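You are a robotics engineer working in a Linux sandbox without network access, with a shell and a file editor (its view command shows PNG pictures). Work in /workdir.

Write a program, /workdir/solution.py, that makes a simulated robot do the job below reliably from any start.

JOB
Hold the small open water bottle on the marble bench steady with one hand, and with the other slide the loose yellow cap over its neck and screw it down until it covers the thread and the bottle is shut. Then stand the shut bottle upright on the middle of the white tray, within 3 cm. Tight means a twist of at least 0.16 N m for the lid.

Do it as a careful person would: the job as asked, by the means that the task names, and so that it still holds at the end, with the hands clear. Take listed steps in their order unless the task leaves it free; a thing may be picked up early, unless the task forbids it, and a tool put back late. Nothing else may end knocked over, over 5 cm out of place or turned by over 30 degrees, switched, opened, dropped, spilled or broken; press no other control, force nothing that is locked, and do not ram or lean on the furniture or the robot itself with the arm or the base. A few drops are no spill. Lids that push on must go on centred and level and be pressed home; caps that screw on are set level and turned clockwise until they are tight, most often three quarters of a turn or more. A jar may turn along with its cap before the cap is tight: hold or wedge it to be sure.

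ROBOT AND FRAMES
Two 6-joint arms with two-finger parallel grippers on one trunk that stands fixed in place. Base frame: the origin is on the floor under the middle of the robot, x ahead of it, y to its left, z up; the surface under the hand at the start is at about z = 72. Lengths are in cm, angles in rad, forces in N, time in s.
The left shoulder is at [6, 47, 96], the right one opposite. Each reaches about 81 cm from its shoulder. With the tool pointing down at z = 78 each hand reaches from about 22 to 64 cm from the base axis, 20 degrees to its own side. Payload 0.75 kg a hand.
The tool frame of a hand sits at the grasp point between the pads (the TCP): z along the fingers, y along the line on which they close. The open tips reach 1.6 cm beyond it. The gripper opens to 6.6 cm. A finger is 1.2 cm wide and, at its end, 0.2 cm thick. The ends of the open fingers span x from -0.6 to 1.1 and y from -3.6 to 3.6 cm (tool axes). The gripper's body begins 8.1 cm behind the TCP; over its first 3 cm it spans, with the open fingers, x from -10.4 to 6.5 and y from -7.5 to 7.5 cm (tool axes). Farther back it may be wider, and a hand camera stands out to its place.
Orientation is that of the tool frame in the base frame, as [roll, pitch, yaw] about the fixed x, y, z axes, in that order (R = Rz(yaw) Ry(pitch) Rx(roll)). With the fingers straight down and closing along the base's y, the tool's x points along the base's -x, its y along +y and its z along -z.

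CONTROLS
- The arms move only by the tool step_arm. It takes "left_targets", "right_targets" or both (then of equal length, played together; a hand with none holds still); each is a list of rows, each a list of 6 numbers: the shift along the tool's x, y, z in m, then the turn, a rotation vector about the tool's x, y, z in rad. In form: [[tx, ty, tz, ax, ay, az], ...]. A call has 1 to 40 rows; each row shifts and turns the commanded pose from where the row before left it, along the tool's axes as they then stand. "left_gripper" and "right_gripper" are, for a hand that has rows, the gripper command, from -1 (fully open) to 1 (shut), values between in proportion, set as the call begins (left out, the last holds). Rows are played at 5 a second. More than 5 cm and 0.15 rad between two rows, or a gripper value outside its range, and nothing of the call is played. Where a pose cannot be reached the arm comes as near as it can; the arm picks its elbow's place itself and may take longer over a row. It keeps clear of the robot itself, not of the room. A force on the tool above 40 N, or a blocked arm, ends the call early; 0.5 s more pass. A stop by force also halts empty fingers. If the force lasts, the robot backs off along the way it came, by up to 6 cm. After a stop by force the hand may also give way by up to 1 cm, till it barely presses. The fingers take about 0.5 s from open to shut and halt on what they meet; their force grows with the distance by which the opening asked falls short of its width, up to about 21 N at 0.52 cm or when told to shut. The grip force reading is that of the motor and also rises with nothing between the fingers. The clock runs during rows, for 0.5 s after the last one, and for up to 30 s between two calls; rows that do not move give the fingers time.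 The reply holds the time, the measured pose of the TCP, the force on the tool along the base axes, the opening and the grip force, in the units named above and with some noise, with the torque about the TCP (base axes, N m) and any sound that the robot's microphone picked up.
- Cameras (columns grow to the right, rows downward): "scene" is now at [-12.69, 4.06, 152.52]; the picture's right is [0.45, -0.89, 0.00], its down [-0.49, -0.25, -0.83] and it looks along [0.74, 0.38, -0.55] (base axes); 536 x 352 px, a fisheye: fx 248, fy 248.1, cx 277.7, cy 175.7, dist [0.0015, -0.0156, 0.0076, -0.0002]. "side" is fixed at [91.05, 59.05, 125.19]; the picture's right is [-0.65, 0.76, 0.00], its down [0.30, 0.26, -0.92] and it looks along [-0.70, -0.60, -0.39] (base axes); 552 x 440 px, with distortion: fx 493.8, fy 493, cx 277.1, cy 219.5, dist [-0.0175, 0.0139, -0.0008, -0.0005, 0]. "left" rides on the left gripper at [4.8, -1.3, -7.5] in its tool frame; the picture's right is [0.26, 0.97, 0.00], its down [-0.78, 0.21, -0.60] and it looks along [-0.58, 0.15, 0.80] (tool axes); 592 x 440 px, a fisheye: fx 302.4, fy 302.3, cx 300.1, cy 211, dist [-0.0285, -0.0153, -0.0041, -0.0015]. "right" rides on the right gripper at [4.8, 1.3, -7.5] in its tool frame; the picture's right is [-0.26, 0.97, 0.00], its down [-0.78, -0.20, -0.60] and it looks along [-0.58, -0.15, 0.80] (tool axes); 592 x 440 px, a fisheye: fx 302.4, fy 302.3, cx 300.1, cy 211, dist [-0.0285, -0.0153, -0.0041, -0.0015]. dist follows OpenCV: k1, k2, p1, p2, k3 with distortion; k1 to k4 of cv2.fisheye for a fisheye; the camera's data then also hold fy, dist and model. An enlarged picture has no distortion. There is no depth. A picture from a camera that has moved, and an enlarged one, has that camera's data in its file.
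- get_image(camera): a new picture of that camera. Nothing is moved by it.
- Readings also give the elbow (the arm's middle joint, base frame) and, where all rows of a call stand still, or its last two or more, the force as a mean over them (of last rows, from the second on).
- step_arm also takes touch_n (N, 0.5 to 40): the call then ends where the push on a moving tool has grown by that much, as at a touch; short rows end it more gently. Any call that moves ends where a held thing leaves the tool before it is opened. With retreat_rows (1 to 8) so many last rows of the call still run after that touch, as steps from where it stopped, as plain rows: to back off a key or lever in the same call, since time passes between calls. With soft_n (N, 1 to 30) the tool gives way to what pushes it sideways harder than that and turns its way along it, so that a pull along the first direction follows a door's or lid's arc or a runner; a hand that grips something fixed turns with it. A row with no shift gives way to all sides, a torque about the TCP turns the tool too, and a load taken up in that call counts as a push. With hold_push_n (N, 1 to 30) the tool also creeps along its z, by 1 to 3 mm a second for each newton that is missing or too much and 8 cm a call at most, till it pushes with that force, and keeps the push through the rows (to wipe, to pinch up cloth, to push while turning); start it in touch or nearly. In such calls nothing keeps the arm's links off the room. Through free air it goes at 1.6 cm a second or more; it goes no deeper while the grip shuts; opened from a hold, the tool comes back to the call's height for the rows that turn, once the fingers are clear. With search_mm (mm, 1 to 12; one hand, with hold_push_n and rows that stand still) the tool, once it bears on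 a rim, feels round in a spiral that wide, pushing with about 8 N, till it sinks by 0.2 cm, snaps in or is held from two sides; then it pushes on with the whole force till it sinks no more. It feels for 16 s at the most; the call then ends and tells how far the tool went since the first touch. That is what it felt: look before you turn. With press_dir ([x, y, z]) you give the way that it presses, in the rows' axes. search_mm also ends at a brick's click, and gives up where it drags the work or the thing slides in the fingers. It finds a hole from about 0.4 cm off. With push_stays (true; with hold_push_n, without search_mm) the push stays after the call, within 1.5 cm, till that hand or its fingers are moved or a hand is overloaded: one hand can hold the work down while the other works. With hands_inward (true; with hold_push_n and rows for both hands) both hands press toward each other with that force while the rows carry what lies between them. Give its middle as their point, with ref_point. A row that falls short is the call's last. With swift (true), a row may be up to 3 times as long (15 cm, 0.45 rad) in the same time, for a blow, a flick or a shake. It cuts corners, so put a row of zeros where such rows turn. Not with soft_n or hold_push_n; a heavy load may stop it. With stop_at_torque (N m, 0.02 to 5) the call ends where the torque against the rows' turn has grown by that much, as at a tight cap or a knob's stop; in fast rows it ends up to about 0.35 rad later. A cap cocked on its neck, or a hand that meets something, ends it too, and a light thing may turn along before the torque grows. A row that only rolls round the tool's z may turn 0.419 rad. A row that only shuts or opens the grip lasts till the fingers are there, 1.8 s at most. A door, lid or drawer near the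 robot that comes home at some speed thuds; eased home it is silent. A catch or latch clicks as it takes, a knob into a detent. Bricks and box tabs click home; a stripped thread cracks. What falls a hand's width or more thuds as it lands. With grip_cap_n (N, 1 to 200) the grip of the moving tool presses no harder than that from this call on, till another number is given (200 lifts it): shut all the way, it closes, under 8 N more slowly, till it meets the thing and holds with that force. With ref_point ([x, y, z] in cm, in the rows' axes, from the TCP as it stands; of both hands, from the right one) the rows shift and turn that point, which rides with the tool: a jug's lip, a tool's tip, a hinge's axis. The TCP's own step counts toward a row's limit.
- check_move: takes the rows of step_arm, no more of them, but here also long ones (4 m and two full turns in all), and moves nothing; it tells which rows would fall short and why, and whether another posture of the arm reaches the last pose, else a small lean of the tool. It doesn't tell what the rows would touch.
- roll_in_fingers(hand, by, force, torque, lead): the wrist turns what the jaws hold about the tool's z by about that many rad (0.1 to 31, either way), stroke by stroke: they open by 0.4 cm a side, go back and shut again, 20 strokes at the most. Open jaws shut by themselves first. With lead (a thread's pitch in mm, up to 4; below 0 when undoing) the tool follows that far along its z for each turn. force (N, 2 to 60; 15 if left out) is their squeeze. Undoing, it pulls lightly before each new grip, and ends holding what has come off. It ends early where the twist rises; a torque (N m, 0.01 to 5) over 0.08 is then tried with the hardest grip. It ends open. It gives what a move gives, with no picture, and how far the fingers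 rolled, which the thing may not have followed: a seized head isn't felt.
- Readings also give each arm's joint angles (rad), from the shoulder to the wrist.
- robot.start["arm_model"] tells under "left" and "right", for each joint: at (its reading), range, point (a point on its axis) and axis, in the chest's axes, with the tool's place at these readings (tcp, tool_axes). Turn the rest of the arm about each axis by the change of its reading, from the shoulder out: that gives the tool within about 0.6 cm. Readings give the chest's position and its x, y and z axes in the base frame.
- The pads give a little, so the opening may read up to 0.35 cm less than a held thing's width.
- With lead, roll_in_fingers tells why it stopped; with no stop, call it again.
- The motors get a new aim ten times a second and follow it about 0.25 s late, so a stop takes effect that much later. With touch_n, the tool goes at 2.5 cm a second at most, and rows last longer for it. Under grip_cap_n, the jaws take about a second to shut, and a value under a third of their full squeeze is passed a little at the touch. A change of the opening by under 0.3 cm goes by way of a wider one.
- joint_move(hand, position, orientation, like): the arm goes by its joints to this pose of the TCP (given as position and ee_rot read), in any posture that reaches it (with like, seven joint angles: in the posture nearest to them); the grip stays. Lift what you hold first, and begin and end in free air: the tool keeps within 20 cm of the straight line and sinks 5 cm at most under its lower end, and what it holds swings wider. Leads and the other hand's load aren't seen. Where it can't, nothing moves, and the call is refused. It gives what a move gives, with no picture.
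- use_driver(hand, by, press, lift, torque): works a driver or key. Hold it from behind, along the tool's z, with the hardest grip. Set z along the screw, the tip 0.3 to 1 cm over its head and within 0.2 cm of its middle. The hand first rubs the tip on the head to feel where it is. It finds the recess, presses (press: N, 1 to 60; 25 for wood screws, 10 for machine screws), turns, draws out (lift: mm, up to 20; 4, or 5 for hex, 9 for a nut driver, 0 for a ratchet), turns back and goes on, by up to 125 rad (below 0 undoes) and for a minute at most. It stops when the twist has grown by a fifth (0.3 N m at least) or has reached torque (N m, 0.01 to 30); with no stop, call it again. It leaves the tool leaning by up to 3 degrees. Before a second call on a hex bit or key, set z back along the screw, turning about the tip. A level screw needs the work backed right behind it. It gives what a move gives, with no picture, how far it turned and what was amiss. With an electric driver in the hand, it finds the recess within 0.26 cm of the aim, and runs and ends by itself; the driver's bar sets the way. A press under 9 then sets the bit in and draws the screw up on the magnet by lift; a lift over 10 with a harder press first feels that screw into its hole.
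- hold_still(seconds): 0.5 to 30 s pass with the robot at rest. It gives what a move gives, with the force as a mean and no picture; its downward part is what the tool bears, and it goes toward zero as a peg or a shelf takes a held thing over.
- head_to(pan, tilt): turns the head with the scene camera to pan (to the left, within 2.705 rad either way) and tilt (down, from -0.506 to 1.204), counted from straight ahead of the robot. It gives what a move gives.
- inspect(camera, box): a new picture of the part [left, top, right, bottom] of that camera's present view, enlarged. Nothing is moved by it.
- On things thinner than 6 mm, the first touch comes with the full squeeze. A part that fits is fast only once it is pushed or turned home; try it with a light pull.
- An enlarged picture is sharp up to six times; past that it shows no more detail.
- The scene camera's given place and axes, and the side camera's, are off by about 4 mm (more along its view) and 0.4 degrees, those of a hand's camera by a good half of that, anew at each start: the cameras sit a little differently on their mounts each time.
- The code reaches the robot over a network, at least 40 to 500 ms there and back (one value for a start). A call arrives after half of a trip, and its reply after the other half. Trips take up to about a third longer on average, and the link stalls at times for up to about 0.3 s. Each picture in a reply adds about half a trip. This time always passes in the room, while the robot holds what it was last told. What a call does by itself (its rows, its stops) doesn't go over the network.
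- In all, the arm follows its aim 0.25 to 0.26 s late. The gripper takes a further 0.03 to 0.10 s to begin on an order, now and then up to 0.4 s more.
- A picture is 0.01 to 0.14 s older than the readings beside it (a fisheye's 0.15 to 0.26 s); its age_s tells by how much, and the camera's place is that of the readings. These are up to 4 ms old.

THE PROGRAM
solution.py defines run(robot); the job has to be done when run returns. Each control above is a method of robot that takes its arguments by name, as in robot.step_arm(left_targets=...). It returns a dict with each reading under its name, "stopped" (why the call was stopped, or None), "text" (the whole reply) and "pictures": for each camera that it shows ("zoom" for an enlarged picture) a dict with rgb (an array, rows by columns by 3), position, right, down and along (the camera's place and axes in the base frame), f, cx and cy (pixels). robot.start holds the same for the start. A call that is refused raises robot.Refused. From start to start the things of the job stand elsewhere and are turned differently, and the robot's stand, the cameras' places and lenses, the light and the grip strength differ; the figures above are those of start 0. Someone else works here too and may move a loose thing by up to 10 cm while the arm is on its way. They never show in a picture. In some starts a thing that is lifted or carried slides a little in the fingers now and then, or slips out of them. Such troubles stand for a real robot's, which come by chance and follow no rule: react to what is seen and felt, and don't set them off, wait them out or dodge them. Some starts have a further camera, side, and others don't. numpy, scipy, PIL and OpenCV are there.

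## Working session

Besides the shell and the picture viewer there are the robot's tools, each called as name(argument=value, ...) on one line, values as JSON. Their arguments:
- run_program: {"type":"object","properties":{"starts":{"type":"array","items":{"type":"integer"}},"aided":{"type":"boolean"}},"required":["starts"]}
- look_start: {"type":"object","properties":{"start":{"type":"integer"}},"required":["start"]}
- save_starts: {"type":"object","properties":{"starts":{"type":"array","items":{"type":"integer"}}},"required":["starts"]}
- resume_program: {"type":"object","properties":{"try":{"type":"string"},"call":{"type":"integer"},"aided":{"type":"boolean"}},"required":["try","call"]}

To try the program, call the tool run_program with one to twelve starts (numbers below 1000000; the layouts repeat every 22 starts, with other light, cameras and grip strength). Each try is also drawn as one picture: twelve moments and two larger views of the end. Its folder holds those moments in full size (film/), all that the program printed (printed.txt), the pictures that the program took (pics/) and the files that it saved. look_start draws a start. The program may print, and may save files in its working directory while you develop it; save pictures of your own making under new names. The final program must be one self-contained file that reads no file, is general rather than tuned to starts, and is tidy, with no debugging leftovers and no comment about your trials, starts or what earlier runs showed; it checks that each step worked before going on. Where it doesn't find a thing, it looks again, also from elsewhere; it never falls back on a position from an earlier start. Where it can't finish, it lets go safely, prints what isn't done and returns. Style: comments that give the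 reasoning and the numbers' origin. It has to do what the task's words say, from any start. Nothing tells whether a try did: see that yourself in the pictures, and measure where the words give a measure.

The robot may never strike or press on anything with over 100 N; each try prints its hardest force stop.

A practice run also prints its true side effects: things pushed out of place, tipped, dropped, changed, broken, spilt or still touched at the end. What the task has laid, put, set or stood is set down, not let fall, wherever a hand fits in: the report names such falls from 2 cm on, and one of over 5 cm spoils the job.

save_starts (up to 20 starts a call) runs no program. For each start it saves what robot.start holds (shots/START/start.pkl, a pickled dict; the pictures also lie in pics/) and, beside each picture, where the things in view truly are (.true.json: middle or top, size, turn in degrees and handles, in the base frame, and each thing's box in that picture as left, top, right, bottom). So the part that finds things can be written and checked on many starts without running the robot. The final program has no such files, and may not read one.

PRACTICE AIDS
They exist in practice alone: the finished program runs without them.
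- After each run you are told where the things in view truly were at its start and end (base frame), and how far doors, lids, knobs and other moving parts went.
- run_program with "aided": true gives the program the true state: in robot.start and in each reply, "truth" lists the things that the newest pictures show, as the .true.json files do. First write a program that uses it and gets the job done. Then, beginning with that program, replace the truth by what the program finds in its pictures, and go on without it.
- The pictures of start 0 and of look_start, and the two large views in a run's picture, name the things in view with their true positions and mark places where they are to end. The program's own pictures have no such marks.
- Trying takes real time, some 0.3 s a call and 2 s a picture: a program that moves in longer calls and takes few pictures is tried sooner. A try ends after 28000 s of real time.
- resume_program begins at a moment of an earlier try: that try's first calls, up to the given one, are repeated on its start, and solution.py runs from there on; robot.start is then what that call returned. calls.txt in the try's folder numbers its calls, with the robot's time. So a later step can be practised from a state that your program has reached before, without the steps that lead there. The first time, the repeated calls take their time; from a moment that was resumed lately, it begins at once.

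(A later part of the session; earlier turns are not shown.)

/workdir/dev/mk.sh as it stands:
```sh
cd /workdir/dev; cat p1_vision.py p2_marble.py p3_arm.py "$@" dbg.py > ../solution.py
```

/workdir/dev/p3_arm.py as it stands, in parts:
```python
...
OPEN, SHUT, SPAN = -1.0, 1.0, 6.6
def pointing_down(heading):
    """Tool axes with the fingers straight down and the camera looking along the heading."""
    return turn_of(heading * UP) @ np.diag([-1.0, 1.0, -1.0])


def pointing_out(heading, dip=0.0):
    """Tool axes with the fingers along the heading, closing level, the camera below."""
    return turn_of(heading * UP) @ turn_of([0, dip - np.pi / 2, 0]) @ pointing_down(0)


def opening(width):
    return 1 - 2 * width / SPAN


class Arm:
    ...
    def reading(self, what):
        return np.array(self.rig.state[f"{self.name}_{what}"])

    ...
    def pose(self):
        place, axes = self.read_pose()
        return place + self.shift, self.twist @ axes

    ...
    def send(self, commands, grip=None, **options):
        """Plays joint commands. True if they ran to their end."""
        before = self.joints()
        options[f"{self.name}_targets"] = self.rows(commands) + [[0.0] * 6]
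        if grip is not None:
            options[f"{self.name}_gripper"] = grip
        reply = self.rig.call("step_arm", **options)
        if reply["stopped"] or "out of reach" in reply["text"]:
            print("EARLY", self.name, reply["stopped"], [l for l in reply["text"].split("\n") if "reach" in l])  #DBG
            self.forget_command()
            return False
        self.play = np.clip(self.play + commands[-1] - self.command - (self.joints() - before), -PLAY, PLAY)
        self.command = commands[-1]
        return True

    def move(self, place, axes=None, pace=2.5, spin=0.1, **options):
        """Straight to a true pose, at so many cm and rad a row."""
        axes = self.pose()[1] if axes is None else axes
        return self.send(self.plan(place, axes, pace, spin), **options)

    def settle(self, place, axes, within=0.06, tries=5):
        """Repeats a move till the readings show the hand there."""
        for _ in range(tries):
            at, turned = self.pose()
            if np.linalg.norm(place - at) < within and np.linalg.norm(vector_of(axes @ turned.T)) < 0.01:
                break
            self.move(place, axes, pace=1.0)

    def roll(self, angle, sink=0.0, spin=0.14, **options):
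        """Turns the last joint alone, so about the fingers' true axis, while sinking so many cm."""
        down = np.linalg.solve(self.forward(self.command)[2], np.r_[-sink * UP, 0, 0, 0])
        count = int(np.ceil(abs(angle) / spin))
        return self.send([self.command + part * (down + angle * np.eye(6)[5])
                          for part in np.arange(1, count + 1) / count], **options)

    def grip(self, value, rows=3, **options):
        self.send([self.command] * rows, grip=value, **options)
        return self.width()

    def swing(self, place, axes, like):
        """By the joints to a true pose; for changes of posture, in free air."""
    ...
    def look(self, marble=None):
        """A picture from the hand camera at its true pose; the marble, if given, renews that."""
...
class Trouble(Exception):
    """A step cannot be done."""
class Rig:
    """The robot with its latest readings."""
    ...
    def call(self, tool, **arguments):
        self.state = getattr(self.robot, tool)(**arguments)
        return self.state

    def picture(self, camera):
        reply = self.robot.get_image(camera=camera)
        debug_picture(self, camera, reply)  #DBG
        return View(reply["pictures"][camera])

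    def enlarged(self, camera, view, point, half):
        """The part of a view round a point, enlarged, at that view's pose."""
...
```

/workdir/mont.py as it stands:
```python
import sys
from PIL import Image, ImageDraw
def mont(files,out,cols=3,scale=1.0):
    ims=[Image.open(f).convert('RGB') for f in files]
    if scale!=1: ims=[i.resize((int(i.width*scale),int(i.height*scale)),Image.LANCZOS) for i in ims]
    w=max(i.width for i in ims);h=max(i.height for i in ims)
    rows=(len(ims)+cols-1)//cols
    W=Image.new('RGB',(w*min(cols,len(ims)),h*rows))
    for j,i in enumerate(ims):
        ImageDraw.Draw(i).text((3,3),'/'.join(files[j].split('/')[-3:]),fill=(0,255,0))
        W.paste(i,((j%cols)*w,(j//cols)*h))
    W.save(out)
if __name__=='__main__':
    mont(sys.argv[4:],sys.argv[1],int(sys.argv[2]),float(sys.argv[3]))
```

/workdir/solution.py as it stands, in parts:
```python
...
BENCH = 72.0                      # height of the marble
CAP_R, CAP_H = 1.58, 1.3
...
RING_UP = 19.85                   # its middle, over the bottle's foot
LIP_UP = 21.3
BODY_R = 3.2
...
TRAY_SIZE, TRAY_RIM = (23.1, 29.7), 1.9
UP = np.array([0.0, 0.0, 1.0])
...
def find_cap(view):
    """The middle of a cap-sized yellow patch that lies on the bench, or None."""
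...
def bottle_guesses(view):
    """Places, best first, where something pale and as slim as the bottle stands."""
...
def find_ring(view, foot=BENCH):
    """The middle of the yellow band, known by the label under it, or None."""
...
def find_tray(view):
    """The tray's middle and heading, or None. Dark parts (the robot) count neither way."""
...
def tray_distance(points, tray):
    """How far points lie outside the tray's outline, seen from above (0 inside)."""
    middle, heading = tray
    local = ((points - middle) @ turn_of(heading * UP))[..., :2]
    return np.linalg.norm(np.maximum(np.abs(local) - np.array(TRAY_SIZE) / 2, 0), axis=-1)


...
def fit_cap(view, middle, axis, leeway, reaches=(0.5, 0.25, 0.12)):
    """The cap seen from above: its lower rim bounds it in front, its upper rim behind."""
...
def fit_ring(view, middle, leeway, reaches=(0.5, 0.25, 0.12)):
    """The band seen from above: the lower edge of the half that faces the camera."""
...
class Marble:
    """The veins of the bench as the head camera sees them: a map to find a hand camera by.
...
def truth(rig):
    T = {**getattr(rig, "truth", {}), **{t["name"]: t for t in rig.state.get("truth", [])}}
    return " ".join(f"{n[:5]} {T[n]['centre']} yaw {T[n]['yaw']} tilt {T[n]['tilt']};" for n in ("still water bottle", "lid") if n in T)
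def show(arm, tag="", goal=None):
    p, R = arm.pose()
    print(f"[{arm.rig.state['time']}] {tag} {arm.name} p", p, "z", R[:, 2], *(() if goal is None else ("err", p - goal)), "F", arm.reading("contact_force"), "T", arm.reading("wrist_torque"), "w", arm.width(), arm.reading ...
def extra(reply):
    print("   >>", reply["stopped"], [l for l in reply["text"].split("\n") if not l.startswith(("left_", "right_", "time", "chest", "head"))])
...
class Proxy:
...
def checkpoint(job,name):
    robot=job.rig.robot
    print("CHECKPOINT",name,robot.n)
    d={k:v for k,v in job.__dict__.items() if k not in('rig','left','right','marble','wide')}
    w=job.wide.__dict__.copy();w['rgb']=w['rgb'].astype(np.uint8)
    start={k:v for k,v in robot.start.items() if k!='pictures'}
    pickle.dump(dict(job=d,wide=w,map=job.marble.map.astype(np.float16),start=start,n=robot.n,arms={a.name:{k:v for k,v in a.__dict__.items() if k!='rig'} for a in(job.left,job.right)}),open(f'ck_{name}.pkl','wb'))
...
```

```bash
cd /workdir; cp dev/p4_job.py dev/p4_old.py; python3 - <<'E'
import re
p='dev/p3_arm.py'; s=open(p).read()
s=s.replace('''        if reply["stopped"] or "out of reach" in reply["text"]:
            print("EARLY", self.name, reply["stopped"], [l for l in reply["text"].split("\\n") if "reach" in l])  #DBG
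''','''        if reply["stopped"] or "out of reach" in reply["text"]:
            extra(reply)  #DBG
''')
s=s.replace('''    def settle(self''','''    def travel(self, place, axes=None, **options):
        """A move through what should be free air."""
        if not self.move(place, axes, **options):
            raise Trouble(f"the {self.name} hand was stopped on its way")

    def settle(self''')
open(p,'w').write(s)
E
cat > dev/p4_job.py <<'E'


# ---------------------------------------------------------------- the job

PARK = {"left": np.array([22.0, 42.0, 110.0]), "right": np.array([28.0, -42.0, 110.0])}
TRAY_FLOOR = BENCH + 0.4
HAND = 20.0                # wrist to TCP
BODY_GRIP = 12.0           # over the foot: high, to be stiff, but 2 cm under the cone
CAP_GRIP = 1.15            # TCP over the cap's middle; the tips then end just over its rim
OVER_BOTTLE = 97.5         # a TCP height at which a held cap passes 2 cm over the lip
# The cap's middle over the band's: resting on the lip, over the neck, screwed home.
ON_LIP, SEATED, HOME = LIP_UP - RING_UP + CAP_H / 2, 1.42, 1.15
LEAD = (SEATED - HOME) / (1.5 * np.pi)     # cm that it sinks per rad


def flat(v):
    return np.linalg.norm(v[..., :2], axis=-1)


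def bearing(v):
    return np.arctan2(v[..., 1], v[..., 0])


def way(heading):
    return np.stack([np.cos(heading), np.sin(heading), 0 * heading], -1)


def at(place, z):
    return np.array([place[0], place[1], z])


class Job:
    def __init__(self, robot):
        self.rig = Rig(robot)
        self.left, self.right = self.rig.left, self.rig.right
        self.floor = BENCH         # what the bottle stands on
        self.shut = self.cap_in_hand = False
        self.marble = self.wide = self.ring = self.cap = self.tray = None

    # ---- looking

    def survey(self):
        for arm in (self.right, self.left):
            self.park(arm)
        self.rig.call("head_to", pan=0, tilt=0.85)
        self.wide = self.rig.picture("scene")
        halves = [self.from_head([45, y, BENCH], 90) for y in (25, -25)]
        self.marble = Marble(halves)
        self.tray = find_tray(halves[0]) or find_tray(self.wide)
        if self.tray is None:
            raise Trouble("the tray is not to be seen")
        self.find_bottle()
        if not self.shut:
            self.cap = find_cap(halves[1])
            if self.cap is None:
                self.search_cap()
        print("survey ring", self.ring, "cap", self.cap, "tray", self.tray, truth(self.rig))  #DBG

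    def from_head(self, point, half):
        return self.rig.enlarged("scene", self.wide, point, half)

    def find_bottle(self):
        guesses = bottle_guesses(self.wide)
        if self.ring is not None:      # the label doesn't stand out against the white tray
            guesses.insert(0, at(self.ring, BENCH))
        for guess in guesses:
            view = self.from_head(guess + 13 * UP, 40)
            self.floor = TRAY_FLOOR if tray_distance(guess, self.tray) == 0 else BENCH
            ring = find_ring(view, self.floor)
            if ring is not None:
                self.ring = ring
                return
        raise Trouble("the bottle is not to be seen")

    def search_cap(self):
        for x, y in ((36, -28), (44, -22), (30, -12), (36, -42)):
            self.right.travel(np.array([x, y, 101.0]), pointing_down(0))
            self.cap = find_cap(self.right.look(self.marble))
            if self.cap is not None:
                return
        raise Trouble("the cap is not to be seen")

    def check_bottle(self):
        ring = find_ring(self.from_head(self.ring - 7 * UP, 40), self.floor)
        print("  check", ring, truth(self.rig))  #DBG
        if ring is None or flat(ring - self.ring) > 1.0:
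            raise Trouble("the bottle is not where it was")

    # ---- moving about

    def park(self, arm):
        place, axes = arm.pose()
        if axes[2, 2] > -0.4:
            arm.move(at(place, 106))
            arm.swing(PARK[arm.name], pointing_down(0), arm.rest)
            return
        if place[2] < OVER_BOTTLE - 0.5:
            arm.move(at(place, OVER_BOTTLE + 1), pace=1.5)
        joints = arm.joints()
        if abs(joints[5] - joints[0]) > 1.2:
            arm.roll(joints[0] - joints[5], spin=0.3)
        if np.linalg.norm(place - PARK[arm.name]) > 2:
            arm.move(PARK[arm.name], pointing_down(0))

    def side_heading(self, place):
        """From the left shoulder, but turned right as far as keeps the hand off the platform."""
        room = np.minimum((place[..., 0] - 26) / HAND, (place[..., 0] - 29) / 11)
        return np.minimum(bearing(place - self.left.shoulder), -np.arccos(np.clip(room, -0.2, 1)))

    def stretch(self, places):
        """By how many cm the left arm is too short to lift the bottle at these places."""
        return flat(places - HAND * way(self.side_heading(places)) - self.left.shoulder) - 47.5

    def unfit(self, places):
        """By how many cm a place for the bottle fails its worst demand; below 0 it is good."""
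        reach = [self.stretch(places), flat(places - self.right.shoulder) - 52.5, 29 - places[..., 0]]
        room = [4.5 - tray_distance(places, self.tray)]
        if not self.shut:
            left_hand = places - 13 * way(self.side_heading(places))
            room += [12.5 - flat(places - self.cap), 18 - flat(left_hand - self.cap)]
        room = np.max(room, 0)
        return np.max([*reach, room, 10 * room], 0)

    def lift(self, arm, z):
        place, axes = arm.pose()
        for _ in range(6):
            arm.move(at(place, z), axes, pace=0.6)
            show(arm, "lift", at(place, z))  #DBG
            if arm.pose()[0][2] > z - 0.3:
                return
        raise Trouble("the bottle does not come up")

    def set_down(self, arm, z):
        """Lowers what the hand holds till the hand sinks no more, or is 0.4 cm below z."""
        place, axes = arm.pose()
        height = place[2]
        for _ in range(6):
            arm.move(at(place, z - 0.5), axes, pace=0.4)
            show(arm, "lower", at(place, z))  #DBG
            before, height = height, arm.pose()[0][2]
            if height < z - 0.4 or before - height < 0.06:
                break
        arm.grip(OPEN, rows=4)
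        show(arm, "released", at(place, z))  #DBG

    def check_hold(self, arm, width):
        if abs(arm.width() - width) > 0.4:
            raise Trouble("the bottle has slipped from the fingers")

    def carry(self, arm, place, axes, z, width):
        self.check_hold(arm, width)
        for _ in range(3):
            arrived = arm.move(at(place, z), axes, pace=1.0, spin=0.05)
            show(arm, "carried", at(place, z))  #DBG
            self.check_hold(arm, width)
            if arrived:
                return
        raise Trouble("the hand with the bottle was stopped on its way")

    def let_go(self):
        if self.cap_in_hand and self.right.width() > 1.0:
            self.lay_cap(self.cap)
        self.cap_in_hand = False
        for arm in (self.right, self.left):
            if arm.width() < SPAN - 0.15:
                arm.grip(OPEN)

    # ---- the steps

    def make_room(self):
        """Brings bottle and cap to where both hands can work on them."""
        places = np.mgrid[24:52:0.5, -28:12:0.5, 0:1].reshape(3, -1).T + self.ring[2] * UP
        spot = places[(np.maximum(self.unfit(places), -3) + 0.01 * flat(places - self.ring)).argmin()]
        print("spot", spot, self.unfit(spot))  #DBG
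        if self.unfit(spot) > 0 and not self.shut and flat(self.cap - self.ring) > 12 and self.cap[1] > -22:
            self.pick_cap()
            free = np.array([[x, -30.0, self.cap[2]] for x in (28, 38, 48)])
            self.lay_cap(free[flat(free - self.ring).argmax()])
        else:
            self.shift_bottle(spot)

    def shift_bottle(self, spot):
        """The right hand carries the bottle by its neck, just clear of what lies in the way."""
        right = self.right
        dip = np.interp(flat(self.ring - right.shoulder), [62, 72], [1.0, 0.6])
        axes = pointing_out(bearing(self.ring - right.shoulder), dip)
        neck = self.ring + 0.9 * UP
        right.travel(neck - 11 * axes[:, 2], axes)
        right.look(self.marble)
        self.check_bottle()
        for back in (5, 0):
            right.travel(neck - back * axes[:, 2], axes, pace=1.5)
            self.ring, seen = fit_ring(right.look(self.marble), self.ring, (0.4, 0.4, 0.1))
            print("  ring by hand", self.ring, seen)  #DBG
            if seen < 0.5:
                raise Trouble("the bottle is not where it was")
            neck = self.ring + 0.9 * UP
        right.settle(neck, axes, 0.25, 3)
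        width = right.grip(SHUT, rows=4)
        show(right, "neck", neck)  #DBG
        if not 2.0 < width < 3.3:
            raise Trouble("the neck is not between the fingers")
        path = np.linspace(self.ring, spot, 30)
        clear = tray_distance(path, self.tray).min() > BODY_R + 1
        clear &= self.shut or flat(path - self.cap).min() > BODY_R + CAP_R + 1
        stood = right.pose()[0][2]
        high = stood + (1.2 if clear else TRAY_RIM + 1.0)
        try:
            self.lift(right, high)
            self.carry(right, spot, pointing_out(bearing(spot - right.shoulder), dip), high, width)
        finally:
            self.ring = at(right.pose()[0], self.ring[2])
            if right.width() > 1.0:
                self.set_down(right, stood + BENCH - self.floor)
        place, axes = right.pose()
        right.travel(place - 8 * axes[:, 2], pace=1.5)

    def reach_bottle(self):
        """The left hand comes level round the neck, where it has 2 cm to spare on each side."""
        left = self.left
        heading = self.side_heading(self.ring)
        level, dipped, ahead = pointing_out(heading), pointing_out(heading, 0.35), way(heading)
        standoff = self.ring - 16 * ahead
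        wrist = standoff - HAND * ahead - left.shoulder
        left.swing(at(standoff, 104), dipped, [-bearing(wrist), 0.2, 2.2, 0, -0.8, 0])
        for height, axes in ((2, dipped), (4, pointing_out(heading, 0.6)), (4, pointing_out(heading - 0.3, 0.6))):
            left.travel(standoff + height * UP, axes)
            if left.look(self.marble).located:
                break
        else:
            raise Trouble("the left hand cannot tell where it is")
        self.check_bottle()
        neck = self.ring - 1.0 * UP
        left.travel(neck - 7 * ahead, level)
        self.check_bottle()
        left.travel(neck, level, pace=1.5)
        left.settle(neck, level, 0.15, 3)
        self.check_bottle()

    def hold_bottle(self):
        """Sliding down the cone centres the fingers, which are only 0.2 cm wider than the body."""
        left = self.left
        level = pointing_out(self.side_heading(self.ring))
        body = at(self.ring, self.floor + BODY_GRIP)
        left.travel(body + 3 * UP, level, pace=1.0)
        left.travel(body, level, pace=0.6)
        show(left, "body", body)  #DBG
        width = left.grip(SHUT, rows=4)
        show(left, "held", body)  #DBG
        if not 5.3 < width < 6.3:
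            raise Trouble("the bottle is not between the fingers")

    def over_cap(self, place):
        """Near the bottle the hand turns its narrow side to it."""
        toward = bearing(self.ring - place)
        return pointing_down(toward - np.pi / 2 * np.sign(toward) if flat(self.ring - place) < 17 else 0)

    def pick_cap(self):
        right, axes = self.right, self.over_cap(self.cap)
        right.travel(at(self.cap, OVER_BOTTLE + 1), axes)
        for height in (88, 79, 75.5):
            right.travel(at(self.cap, height), axes, pace=2.0)
            cap = find_cap(right.look(self.marble))
            print("  cap", cap)  #DBG
            if cap is None or flat(cap - self.cap) > 2.0:
                raise Trouble("the cap is not where it was")
            self.cap = cap
        goal = self.cap + CAP_GRIP * UP
        right.settle(goal + 0.6 * UP, axes, 0.15, 2)
        right.settle(goal, axes, 0.12, 3)
        show(right, "at cap", goal)  #DBG
        width = right.grip(SHUT, rows=4)
        show(right, "cap", goal)  #DBG
        if not 2.8 < width < 3.3:
            raise Trouble("the cap is not between the fingers")
        self.cap_in_hand = True
        right.travel(at(goal, OVER_BOTTLE), axes, pace=2.0)

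    def lay_cap(self, place):
        right, axes = self.right, self.over_cap(place)
        right.move(at(right.pose()[0], OVER_BOTTLE), pace=1.0)
        right.move(at(place, OVER_BOTTLE), axes)
        right.move(place + 4 * UP, axes, pace=2.0)
        right.look(self.marble)
        self.set_down(right, place[2] + CAP_GRIP)
        self.cap_in_hand = False

    def sight(self):
        """The held cap's middle and axis, and the band's middle, from the right camera."""
        right = self.right
        if right.width() < 2.5:
            raise Trouble("the cap has slipped from the fingers")
        zoom = self.rig.enlarged("right", right.look(), self.ring + 2 * UP, 110)
        place, axes = right.pose()
        cap, axis, cap_seen = fit_cap(zoom, place + CAP_GRIP * axes[:, 2], -axes[:, 2], (0.3, 0.3, 0.3, 0.05))
        ring, ring_seen = fit_ring(zoom, at(self.ring, self.floor + RING_UP), (0.5, 0.5, 0.15))
        print("  sight cap", cap, np.degrees(axis[:2]), round(cap_seen, 2), "ring", ring, round(ring_seen, 2), "off", cap - ring, "in tool", (cap - place) @ axes)  #DBG
        if min(cap_seen, ring_seen) < 0.5:
            raise Trouble("cap and neck are not to be made out")
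        if flat(axis) > 0.08:
            raise Trouble("the cap sits askew in the fingers")
        self.ring = ring
        return cap

    def seat_cap(self):
        """Cap and neck are seen in one picture, so the camera's own error cancels."""
        right, axes = self.right, pointing_down(0)
        right.travel(at(self.ring, OVER_BOTTLE), axes, pace=2.0)
        right.look(self.marble)
        gap = 1.0
        for _ in range(20):
            miss = self.sight()
            miss = self.ring + ON_LIP * UP - miss
            if flat(miss) > 0.08 or miss[2] < -0.55:
                right.move(right.pose()[0] + miss + gap * UP, axes, pace=0.5)
                gap = 0.35
                show(right, "align")  #DBG
                continue
            checkpoint(self, "aligned")  #DBG
            seat = right.pose()[0] + miss - (ON_LIP - SEATED) * UP
            for _ in range(2):
                right.move(seat - 0.15 * UP, axes, pace=0.2)
                show(right, "seat", seat)  #DBG
                if right.pose()[0][2] < seat[2] + 0.15:
                    return
            right.move(seat + 1.2 * UP, axes, pace=0.5)
        raise Trouble("the cap does not slide over the neck")

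    def regrip(self, joint, z):
        """Leaves the cap on the neck, turns the wrist to this angle and grips again."""
        right = self.right
        right.grip(opening(5.0))
        place = at(right.pose()[0], z)
        right.roll(joint - right.joints()[5], spin=0.4)
        right.settle(place, right.pose()[1], 0.15, 2)
        width = right.grip(SHUT, rows=4)
        show(right, "regrip", place)  #DBG
        if not 2.7 < width < 3.3:
            raise Trouble("the cap is not between the fingers")

    def screw_cap(self):
        right = self.right
        turned, free, firm_from = 0.0, [], None
        while turned < 13:
            before = right.joints()[5]
            if before > 2.65:
                self.regrip(-2.6, self.ring[2] + max(SEATED - turned * LEAD, HOME) + CAP_GRIP)
                continue
            twist = right.reading("wrist_torque")[2] - min(np.median(free or [0.1]), 0.15)
            if turned < 3.5:
                angle, spin = min(2.9 - before, 3.6 - turned, 1.2), 0.12
            else:
                angle, spin = (0.25, 0.085) if twist < 0.1 else (0.06, 0.03)
            right.roll(angle, angle * LEAD, spin, stop_at_torque=0.3)
            turned += right.joints()[5] - before
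            torque = right.reading("wrist_torque")[2]
            show(right, f"turned {turned:.2f} L {self.left.reading('wrist_torque')[2]}")  #DBG
            if turned < 3.7:
                free.append(torque)
            twist = torque - min(np.median(free or [0.1]), 0.15)
            firm_from = None if twist < 0.18 else firm_from or turned
            if twist > 0.33 or (firm_from and turned - firm_from > 0.4):
                break
        else:
            raise Trouble("the cap does not catch")
        print("TIGHT after", round(turned, 2), "twist", twist)  #DBG
        self.shut, self.cap_in_hand = True, False
        right.grip(OPEN)
        self.park(right)

    def stand_on_tray(self):
        """The left hand carries the bottle by the neck, with the cap's rim resting on its fingers."""
        left = self.left
        level = pointing_out(self.side_heading(self.ring))
        neck = at(left.pose()[0], self.floor + RING_UP - 0.15)
        left.grip(OPEN)
        left.travel(neck, level, pace=1.0)
        left.settle(neck, level, 0.2, 2)
        width = left.grip(SHUT, rows=4)
        show(left, "under cap", neck)  #DBG
        if not 2.3 < width < 3.5:
            raise Trouble("the neck is not between the fingers")
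        over_foot = left.pose()[0][2] - self.floor
        high = BENCH + TRAY_RIM + 1.0 + over_foot
        try:
            self.lift(left, high)
            for _ in range(3):
                middle = self.tray[0]
                self.carry(left, middle, pointing_out(self.side_heading(middle)), high, width)
                self.tray = find_tray(self.from_head([45, 25, BENCH], 90)) or self.tray
                print("tray now", self.tray)  #DBG
                if flat(self.tray[0] - middle) < 1.5:
                    break
        finally:
            place = left.pose()[0]
            self.floor = TRAY_FLOOR if tray_distance(place, self.tray) == 0 else BENCH
            self.ring = at(place, self.floor + RING_UP)
            if left.width() > 1.0:
                self.set_down(left, self.floor + over_foot)

    def run(self):
        shifts = 0
        for _ in range(10):
            try:
                self.survey()
                if self.shut and flat(self.ring - self.tray[0]) < 1.8:
                    print("DONE")  #DBG
                    return
                if shifts < 3 and (self.stretch if self.shut else self.unfit)(self.ring) > 1.0:
                    self.make_room()
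                    shifts += 1
                    continue
                self.reach_bottle()
                if not self.shut:
                    self.hold_bottle()
                    self.pick_cap()
                    self.seat_cap()
                    checkpoint(self, 'seated')  #DBG
                    self.screw_cap()
                    checkpoint(self, 'screwed')  #DBG
                self.stand_on_tray()
            except (Trouble, self.rig.robot.Refused) as trouble:
                print("TROUBLE:", trouble, truth(self.rig))  #DBG
                self.let_go()
        print("NOT DONE")


def run(robot):
    robot = Proxy(robot, robot.start)  #DBG
    Job(robot).run()
E
sh dev/mk.sh p4_job.py; python3 -c "import ast;ast.parse(open('solution.py').read())"
```

```text
(no output)
```

```bash
cd /workdir; cat >> dev/dbg.py <<'E'
import builtins
def print(*a):
    line=" ".join(map(str,a))
    if os.path.basename(os.getcwd()) == "dev": return builtins.print(line)
    with open("log.txt","a") as f: f.write(line+"\n")
    if line.startswith(("TROUBLE","NOT DONE","DONE","TIGHT")): builtins.print(line[:90].split(" still")[0])
E
cat > show.sh <<'E'
# usage: show.sh run start
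cat /workdir/runs/$1_start$2/log.txt | sed 's/still /B/; s/ yaw / /g; s/ tilt / t/g; s/ p \[[^]]*\]\( z[^]]*\] err\)/\1/; s/  */ /g; s/\[ /[/g; s/ \]/]/g; s/ z \[[^]]*\]//' | cut -c1-230
E
sh dev/mk.sh p4_job.py
```

```text
(no output)
```

run_program(starts=[0,1,2,3,4,5], aided=true)

```text
start 0: the program ran to its end; ended at 144 s after 103 calls; force stops 0; side effects: none; picture: runs/020_start0/film.png
truly, at the start (base frame, cm): still water bottle middle [36.8, -11.2, 82.6], turned 81.0 degrees; white tray middle [41.6, 23.5, 72.9], turned 94.0 degrees; lid middle [39.0, -20.0, 72.6], turned -90.0 degrees; flask lid middle [72.5, -0.9, 101.2], turned -87.0 degrees
truly, at the end (base frame, cm): still water bottle middle [41.4, 23.9, 83.0], turned 126.0 degrees; white tray middle [41.6, 23.5, 72.9], turned 94.0 degrees; lid middle [41.4, 23.9, 93.4], turned 9.0 degrees
TIGHT after 4.75 twist 0.375
DONE

start 1: the program ran to its end; ended at 175 s after 114 calls; force stops 0; side effects: none; picture: runs/020_start1/film.png
truly, at the start (base frame, cm): still water bottle middle [52.4, -7.5, 82.6], turned -152.0 degrees; white tray middle [47.2, 25.3, 72.9], turned 90.0 degrees; lid middle [39.0, -20.0, 72.6], turned -90.0 degrees; flask lid middle [72.5, -0.9, 101.2], turned -87.0 degrees; steel flask middle [72.6, -2.4, 86.6], turned -87.0 degrees
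truly, at the end (base frame, cm): still water bottle middle [46.8, 25.2, 83.0], turned -95.0 degrees; white tray middle [47.2, 25.3, 72.9], turned 90.0 degrees; lid middle [46.8, 25.2, 93.4], turned 25.0 degrees
truly, parts that move: left low cupboard door turns from 0 (shut) to 108 (open) degrees: 0 at the start, 0 to 0 on the way, 0 at the end
TIGHT after 4.75 twist 0.375
DONE

start 2: the program ran to its end; ended at 689 s after 474 calls; force stops 6, the hardest at 66 N; side effects: water bottle is still touched; picture: runs/020_start2/film.png
truly, at the start (base frame, cm): still water bottle middle [54.1, -11.1, 82.6], turned 97.0 degrees; white tray middle [37.4, 21.8, 72.9], turned -122.0 degrees; lid middle [39.0, -20.0, 72.6], turned -90.0 degrees; flask lid middle [72.5, -0.9, 101.2], turned -87.0 degrees; steel flask middle [72.6, -2.4, 86.6], turned -87.0 degrees
truly, at the end (base frame, cm): still water bottle middle [35.1, -4.5, 82.9], turned 112.0 degrees; white tray middle [37.4, 21.8, 72.9], turned -122.0 degrees; lid middle [42.1, -28.7, 72.6], turned -104.0 degrees; steel flask middle [72.6, -2.4, 86.6], turned -87.0 degrees; flask lid middle [72.5, -0.9, 101.2], turned -87.0 degrees
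TROUBLE: cap and neck are not to be made out
TROUBLE: cap and neck are not to be made out
TROUBLE: cap and neck are not to be made out
TROUBLE: cap and neck are not to be made out
TROUBLE: cap and neck are not to be made out
TROUBLE: cap and neck are not to be made out
TROUBLE: cap and neck are not to be made out
TROUBLE: cap and neck are not to be made out
TROUBLE: cap and neck are not to be made out
NOT DONE

start 3: the program ran to its end; ended at 695 s after 490 calls; force stops 5, the hardest at 40 N; side effects: water bottle is still touched; picture: runs/020_start3/film.png
truly, at the start (base frame, cm): still water bottle middle [33.4, -5.2, 82.6], turned 165.0 degrees; white tray middle [37.4, 16.8, 72.9], turned 11.0 degrees; lid middle [39.0, -20.0, 72.6], turned -90.0 degrees
truly, at the end (base frame, cm): still water bottle middle [34.9, -4.3, 82.8], turned 155.0 degrees; white tray middle [37.4, 16.8, 72.9], turned 11.0 degrees; lid middle [42.6, -24.6, 72.6], turned -79.0 degrees; steel flask middle [72.6, -2.4, 86.6], turned -87.0 degrees; flask lid middle [72.5, -0.9, 101.2], turned -87.0 degrees
TROUBLE: cap and neck are not to be made out
TROUBLE: cap and neck are not to be made out
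TROUBLE: cap and neck are not to be made out
TROUBLE: cap and neck are not to be made out
TROUBLE: the cap is not between the fingers
TROUBLE: cap and neck are not to be made out
TROUBLE: cap and neck are not to be made out
TROUBLE: the cap is not between the fingers
TROUBLE: cap and neck are not to be made out
TROUBLE: cap and neck are not to be made out
NOT DONE

start 4: the program ran to its end; ended at 157 s after 108 calls; force stops 0; side effects: none; picture: runs/020_start4/film.png
truly, at the start (base frame, cm): still water bottle middle [39.9, -3.2, 82.6], turned 169.0 degrees; white tray middle [43.1, 24.1, 72.9], turned -140.0 degrees; lid middle [39.0, -20.0, 72.6], turned -90.0 degrees; flask lid middle [72.5, -0.9, 101.2], turned -87.0 degrees
truly, at the end (base frame, cm): still water bottle middle [43.6, 22.9, 83.0], turned -147.0 degrees; white tray middle [43.1, 24.1, 72.9], turned -140.0 degrees; lid middle [43.6, 22.9, 93.4], turned 20.0 degrees
TIGHT after 4.63 twist 0.345
DONE

start 5: the program ran to its end; ended at 186 s after 112 calls; force stops 0; side effects: none; picture: runs/020_start5/film.png
truly, at the start (base frame, cm): still water bottle middle [31.8, -5.5, 82.6], turned -34.0 degrees; white tray middle [40.3, 22.3, 72.9], turned 30.0 degrees; lid middle [39.0, -20.0, 72.6], turned -90.0 degrees; flask lid middle [72.5, -0.9, 101.2], turned -87.0 degrees; steel flask middle [72.6, -2.4, 86.6], turned -87.0 degrees
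truly, at the end (base frame, cm): still water bottle middle [40.0, 21.9, 83.0], turned -10.0 degrees; white tray middle [40.3, 22.3, 72.9], turned 30.0 degrees; lid middle [40.0, 21.9, 93.4], turned -2.0 degrees
TIGHT after 4.8 twist 0.42
DONE
```

```bash
cd /workdir; sh show.sh 020 2 | sed -n '14,62p'; echo; sh show.sh 020 3 | head -36
```

```text
[35.3] lower right err [0.02 -0.01 -0.02] F [-8.1 -10.7 1.1] T [0.18 -0.21 0.05] w 2.58 26.9 B[32.9, -5.7, 82.7] 118.0 t0; lid [39.0, -20.0, 72.6] -90.0 t0;
[36.5] lower right err [0.13 0.15 -0.04] F [-4.6 -10.2 3.9] T [0.24 -0.21 0.04] w 2.58 27.4 B[33.0, -5.6, 82.7] 118.0 t0; lid [39.0, -20.0, 72.6] -90.0 t0;
[39.2] released right err [0.1 0.16 -0.05] F [-2.5 -3. -1.2] T [0.31 -0.22 0.02] w 6.58 0.1 B[33.0, -5.6, 82.6] 118.0 t0; lid [39.0, -20.0, 72.6] -90.0 t0;
survey ring [32.76 -5.86 91.85] cap [38.48 -20.16 72.65] tray (array([37. , 21.5, 73.9]), np.float64(0.9948376736367679)) B[33.0, -5.6, 82.6] 118.0 t0; lid [39.0, -20.0, 72.6] -90.0 t0;
 look left True (261, 315) shift [1.94 0.81 0.69] twist [-2.76 4.06 6.94]
 check [32.75 -5.89 91.85] B[33.0, -5.6, 82.6] 118.0 t0; lid [39.0, -20.0, 72.6] -90.0 t0;
 check [32.86 -5.85 91.85] B[33.0, -5.6, 82.6] 118.0 t0; lid [39.0, -20.0, 72.6] -90.0 t0;
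 check [32.81 -5.8 91.85] B[33.0, -5.6, 82.6] 118.0 t0; lid [39.0, -20.0, 72.6] -90.0 t0;
[62.7] body left err [-0.02 0.03 -0.24] F [-5.6 7.9 8.2] T [0.27 0.11 -0.03] w 6.61 0.1 B[34.1, -5.0, 82.8] 118.0 t7; lid [39.0, -20.0, 72.6] -90.0 t0;
[64.5] held left err [0.01 -0.02 -0.29] F [-7.9 8.3 7.8] T [-0.25 0.21 0.08] w 6.05 26.5 B[34.2, -5.0, 82.8] 118.0 t7; lid [39.0, -20.0, 72.6] -90.0 t0;
 look right True (291, 310) shift [-0.77 0.08 0.27] twist [3.56 1.4 -0.39]
 cap [38.5 -20.2 72.65]
 look right True (209, 228) shift [-0.66 -0.04 0.31] twist [3.31 0.89 -0.85]
 cap [38.52 -20.21 72.65]
 look right True (154, 172) shift [-0.65 -0.11 0.21] twist [2.95 0.88 -1.3]
 cap [38.55 -20.18 72.65]
[77.6] at cap right err [0.05 0.04 -0.05] F [1.7 2.2 -6.7] T [-0.3 0.27 -0.04] w 6.58 0.1 B[34.3, -5.0, 82.8] 118.0 t7; lid [39.0, -20.0, 72.6] -90.0 t0;
[79.6] cap right err [0.04 0.08 -0.01] F [1.3 2.6 -0.1] T [-0.31 0.26 0.03] w 3.05 27.1 B[34.3, -5.0, 82.8] 118.0 t7; lid [39.1, -20.1, 72.7] -90.0 t0;
 look right True (309, 330) shift [-0.68 0.09 0.24] twist [3.38 2.6 1.27]
 sight cap [32.61 -5.68 96.65] [1.71 0.25] 0.92 ring [32.76 -5.86 91.85] 0.0 off [-0.15 0.18 4.8] in tool [0.12 -0.05 1.17]
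TROUBLE: cap and neck are not to be made out B[34.3, -5.1, 82.8] 119.0 t7; lid [32.9, -5.6, 96.7] -110.0 t2;
 look right True (130, 139) shift [-0.68 -0.1 0.2] twist [3.01 0.95 -1.24]
[95.6] lower right err [0.17 0.05 -0.01] F [-6.2 -4.6 12.9] T [-0.35 0.51 0.02] w 3.05 27.5 B[34.3, -5.1, 82.8] 119.0 t7; lid [39.1, -20.4, 72.7] -92.0 t2;
[96.8] lower right err [0.2 0.06 -0.02] F [-13.1 -12.2 18.5] T [0.35 -0.06 0.1] w 3.05 26.9 B[34.3, -5.0, 82.8] 119.0 t7; lid [39.2, -20.4, 72.7] -92.0 t2;
 >> stopped in row 1 (right hand): the force on the tool passed its limit at 48 N (the readings are from after the stop); the commanded pose is now the measured one ["right joints allow a turn about the tool's z of: [2.618, -3.316
[97.8] released right err [0.5 -0.66 -0.01] F [1. 2.6 -0.1] T [-0.1 0.19 -0.1] w 4.2 0.5 B[34.3, -5.0, 82.8] 119.0 t7; lid [39.3, -20.6, 72.6] -90.0 t0;
survey ring [32.86 -5.85 91.85] cap [38.82 -20.83 72.65] tray (array([37. , 21.5, 73.9]), np.float64(0.9948376736367679)) B[33.1, -5.6, 82.6] 118.0 t0; lid [39.3, -20.6, 72.6] -90.0 t0;
 look left True (262, 323) shift [1.88 0.59 0.65] twist [-2.53 4.07 7.11]
 check [32.86 -5.85 91.85] B[33.1, -5.6, 82.6] 118.0 t0; lid [39.3, -20.6, 72.6] -90.0 t0;
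 check [32.8 -5.84 91.85] B[33.1, -5.6, 82.6] 118.0 t0; lid [39.3, -20.6, 72.6] -90.0 t0;
 check [32.86 -5.85 91.85] B[33.1, -5.6, 82.6] 118.0 t0; lid [39.3, -20.6, 72.6] -90.0 t0;
[132.9] body left err [0.08 0.07 -0.25] F [-5.9 8.4 7.9] T [0.22 0.1 0.01] w 6.61 0.1 B[34.4, -4.7, 82.9] 118.0 t9; lid [39.3, -20.6, 72.6] -90.0 t0;
[134.8] held left err [0.07 0.05 -0.3] F [-4.8 5.9 6.6] T [-0.34 0.15 -0.01] w 6.1 26.6 B[34.4, -4.7, 82.9] 118.0 t9; lid [39.3, -20.6, 72.6] -90.0 t0;
 look right True (291, 299) shift [-0.77 0.08 0.29] twist [3.58 1.4 -0.36]
 cap [38.82 -20.83 72.65]
 look right True (203, 218) shift [-0.71 -0.05 0.23] twist [3.19 1.01 -1.04]
 cap [38.83 -20.82 72.65]
 look right True (152, 168) shift [-0.65 -0.09 0.19] twist [2.98 0.88 -1.29]
 cap [38.88 -20.8 72.65]
[149.8] at cap right err [0.01 0.09 -0.05] F [7.1 4.6 -8.] T [0.23 -0.21 0.02] w 6.61 0.2 B[34.4, -4.7, 82.8] 119.0 t8; lid [39.3, -20.6, 72.6] -90.0 t0;
[151.7] cap right err [-0.16 0.05 -0.08] F [5. 4.1 -1.6] T [0.23 -0.3 0.05] w 3.05 26.9 B[34.4, -4.7, 82.8] 119.0 t8; lid [39.2, -20.7, 72.7] -90.0 t0;
 look right True (315, 330) shift [-0.75 0.11 0.24] twist [3.34 2.58 1.08]
 sight cap [32.56 -5.74 96.35] [1.75 0.33] 0.91 ring [33.83 -5.99 91.89] 0.45 off [-1.27 0.25 4.47] in tool [0.04 -0.07 1.2]
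TROUBLE: cap and neck are not to be made out B[34.4, -4.7, 82.8] 119.0 t8; lid [32.9, -5.6, 96.4] -109.0 t2;
 look right True (124, 134) shift [-0.67 -0.11 0.22] twist [2.99 0.89 -1.24]
[167.8] lower right err [0.06 0.04 -0.] F [-11.3 -8.2 17.1] T [-0.14 0.6 0.01] w 3.05 27.2 B[34.4, -4.7, 82.8] 119.0 t8; lid [39.9, -21.0, 72.7] -92.0 t1;
[169.0] lower right err [0.07 0.05 -0.] F [-2.2 -3.2 27.8] T [-0.19 1.05 0.14] w 3.05 26.3 B[34.4, -4.7, 82.8] 119.0 t8; lid [39.9, -21.0, 72.7] -92.0 t2;
 >> stopped in row 1 (right hand): the force on the tool passed its limit at 50 N (the readings are from after the stop); the commanded pose is now the measured one ["right joints allow a turn about the tool's z of: [2.618, -3.316
[169.9] released right err [0.42 -0.97 0.03] F [-1.9 -0.3 0.4] T [0.14 -0.11 -0.04] w 3.89 0.1 B[34.4, -4.7, 82.8] 119.0 t8; lid [40.5, -22.3, 72.6] -90.0 t0;

survey ring [33.74 -5.06 91.85] cap [39.26 -19.88 72.65] tray (array([37.5, 17. , 73.9]), np.float64(0.20943951023931956)) B[33.4, -5.2, 82.6] 165.0 t0; lid [39.0, -20.0, 72.6] -90.0 t0;
 look left False (6, 13) shift [0. 0. 0.] twist [0. 0. 0.]
 look left True (359, 424) shift [-0.98 0.28 0.99] twist [-1.52 -1.39 -1.36]
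 check [33.74 -5.11 91.85] B[33.4, -5.2, 82.6] 165.0 t0; lid [39.0, -20.0, 72.6] -90.0 t0;
 check [33.74 -5.11 91.85] B[33.4, -5.2, 82.6] 165.0 t0; lid [39.0, -20.0, 72.6] -90.0 t0;
 check [33.98 -5.07 91.85] B[33.5, -5.2, 82.7] 166.0 t1; lid [39.0, -20.0, 72.6] -90.0 t0;
[28.3] body left err [0.03 0.07 -0.11] F [-7.1 8.3 10.4] T [0.07 0.13 0.05] w 6.6 0.0 B[34.8, -4.0, 82.9] 165.0 t10; lid [39.0, -20.0, 72.6] -90.0 t0;
[30.1] held left err [0.01 0.03 -0.19] F [-3.9 4.1 8.4] T [0.37 0.35 -0.07] w 6.11 31.3 B[34.8, -4.0, 82.9] 165.0 t10; lid [39.0, -20.0, 72.6] -90.0 t0;
 look right True (302, 309) shift [0.06 0.25 0.45] twist [0.77 -0.17 0.36]
 cap [39.35 -19.92 72.65]
 look right True (196, 223) shift [0.11 0.24 0.44] twist [0.75 -0.3 0.16]
 cap [39.34 -19.9 72.65]
 look right True (173, 190) shift [0.07 0.17 0.35] twist [0.5 -0.09 0.06]
 cap [39.36 -19.88 72.65]
 >> stopped in row 2 (right hand): the force on the tool passed its limit at 40 N (the readings are from after the stop); the commanded pose is now the measured one ["right joints allow a turn about the tool's z of: [2.618, -3.316
[45.6] at cap right err [-0.13 -0.17 0.11] F [3.9 3.7 3.] T [-0.49 -0.05 -0.01] w 6.6 0.1 B[34.8, -4.0, 82.9] 166.0 t9; lid [39.0, -20.0, 72.6] -90.0 t0;
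[47.4] cap right err [-0. -0.33 0.12] F [2.4 0.2 1.5] T [-0.16 0.23 -0.11] w 3.02 33.2 B[34.7, -4.1, 82.9] 166.0 t9; lid [39.2, -20.4, 72.7] -87.0 t1;
 look right True (323, 334) shift [-0.07 0.4 0.4] twist [0.63 0.19 0.74]
 sight cap [33.54 -5.01 96.43] [0.67 0.37] 0.92 ring [33.74 -5.06 91.85] 0.0 off [-0.2 0.05 4.58] in tool [-0.11 -0.07 1.28]
TROUBLE: cap and neck are not to be made out B[34.7, -4.1, 82.9] 165.0 t8; lid [33.4, -5.3, 96.4] -105.0 t0;
 look right True (129, 138) shift [0.08 0.15 0.39] twist [0.63 -0.18 0.15]
[63.4] lower right err [0.06 -0.2 0.15] F [-13.8 -10.8 17.3] T [-0.27 0.18 -0.11] w 3.02 33.1 B[34.7, -4.1, 82.9] 165.0 t8; lid [39.8, -20.3, 72.7] -86.0 t2;
[64.6] lower right err [0.09 -0.21 0.14] F [-18.8 -15.7 31.9] T [-0.7 0.17 -0.12] w 3.02 33.3 B[34.6, -4.1, 82.9] 165.0 t8; lid [39.8, -20.3, 72.7] -86.0 t2;
[67.3] released right err [0.07 -0.1 0.2] F [-0.5 -0.4 -0.9] T [0.22 -0.23 0.02] w 6.6 0.0 B[34.7, -4.1, 82.8] 165.0 t8; lid [39.7, -20.2, 72.6] -86.0 t0;
survey ring [33.75 -5.06 91.85] cap [40.02 -20.14 72.65] tray (array([37.5, 17. , 73.9]), np.float64(0.20943951023931956)) B[33.4, -5.2, 82.6] 164.0 t0; lid [39.7, -20.2, 72.6] -86.0 t0;
 look left True (269, 323) shift [-0.21 0.75 1.29] twist [-1.22 -3.51 0.8]
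 check [33.74 -5.06 91.85] B[33.4, -5.2, 82.6] 164.0 t0; lid [39.7, -20.2, 72.6] -86.0 t0;
 check [33.69 -5.06 91.85] B[33.4, -5.2, 82.6] 164.0 t0; lid [39.7, -20.2, 72.6] -86.0 t0;
 check [33.74 -5.06 91.85] B[33.4, -5.2, 82.6] 164.0 t0; lid [39.7, -20.2, 72.6] -86.0 t0;
[100.6] body left err [-0.14 -0.13 0.11] F [-5.9 6.6 9.5] T [0.23 0.12 -0.03] w 6.6 0.1 B[33.7, -4.7, 82.7] 164.0 t3; lid [39.7, -20.2, 72.6] -86.0 t0;
[102.4] held left err [-0.13 -0.16 0.06] F [-7.7 7.9 9.6] T [0.02 0.11 0.12] w 5.72 33.0 B[33.9, -4.6, 82.8] 164.0 t4; lid [39.7, -20.2, 72.6] -86.0 t0;
 look right True (298, 310) shift [0.02 0.25 0.45] twist [0.74 -0.17 0.38]
 cap [40.09 -20.15 72.65]
 look right True (203, 215) shift [0.1 0.16 0.4] twist [0.67 -0.19 0.2]
 cap [40.11 -20.16 72.65]
 look right True (164, 179) shift [0.1 0.15 0.36] twist [0.61 -0.19 0.11]
```

```bash
cd /workdir; ls runs/020_start2/*.jpg | head -12; python3 mont.py /tmp/m.png 3 0.5 runs/020_start2/fit0[3-6].jpg runs/020_start3/fit0[1-2].jpg
```

```text
runs/020_start2/fit01.jpg
runs/020_start2/fit02.jpg
runs/020_start2/fit03.jpg
runs/020_start2/fit04.jpg
runs/020_start2/fit05.jpg
runs/020_start2/fit06.jpg
runs/020_start2/fit07.jpg
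runs/020_start2/fit08.jpg
runs/020_start2/fit09.jpg
runs/020_start2/fit10.jpg
runs/020_start2/fit11.jpg
runs/020_start2/fit12.jpg
```

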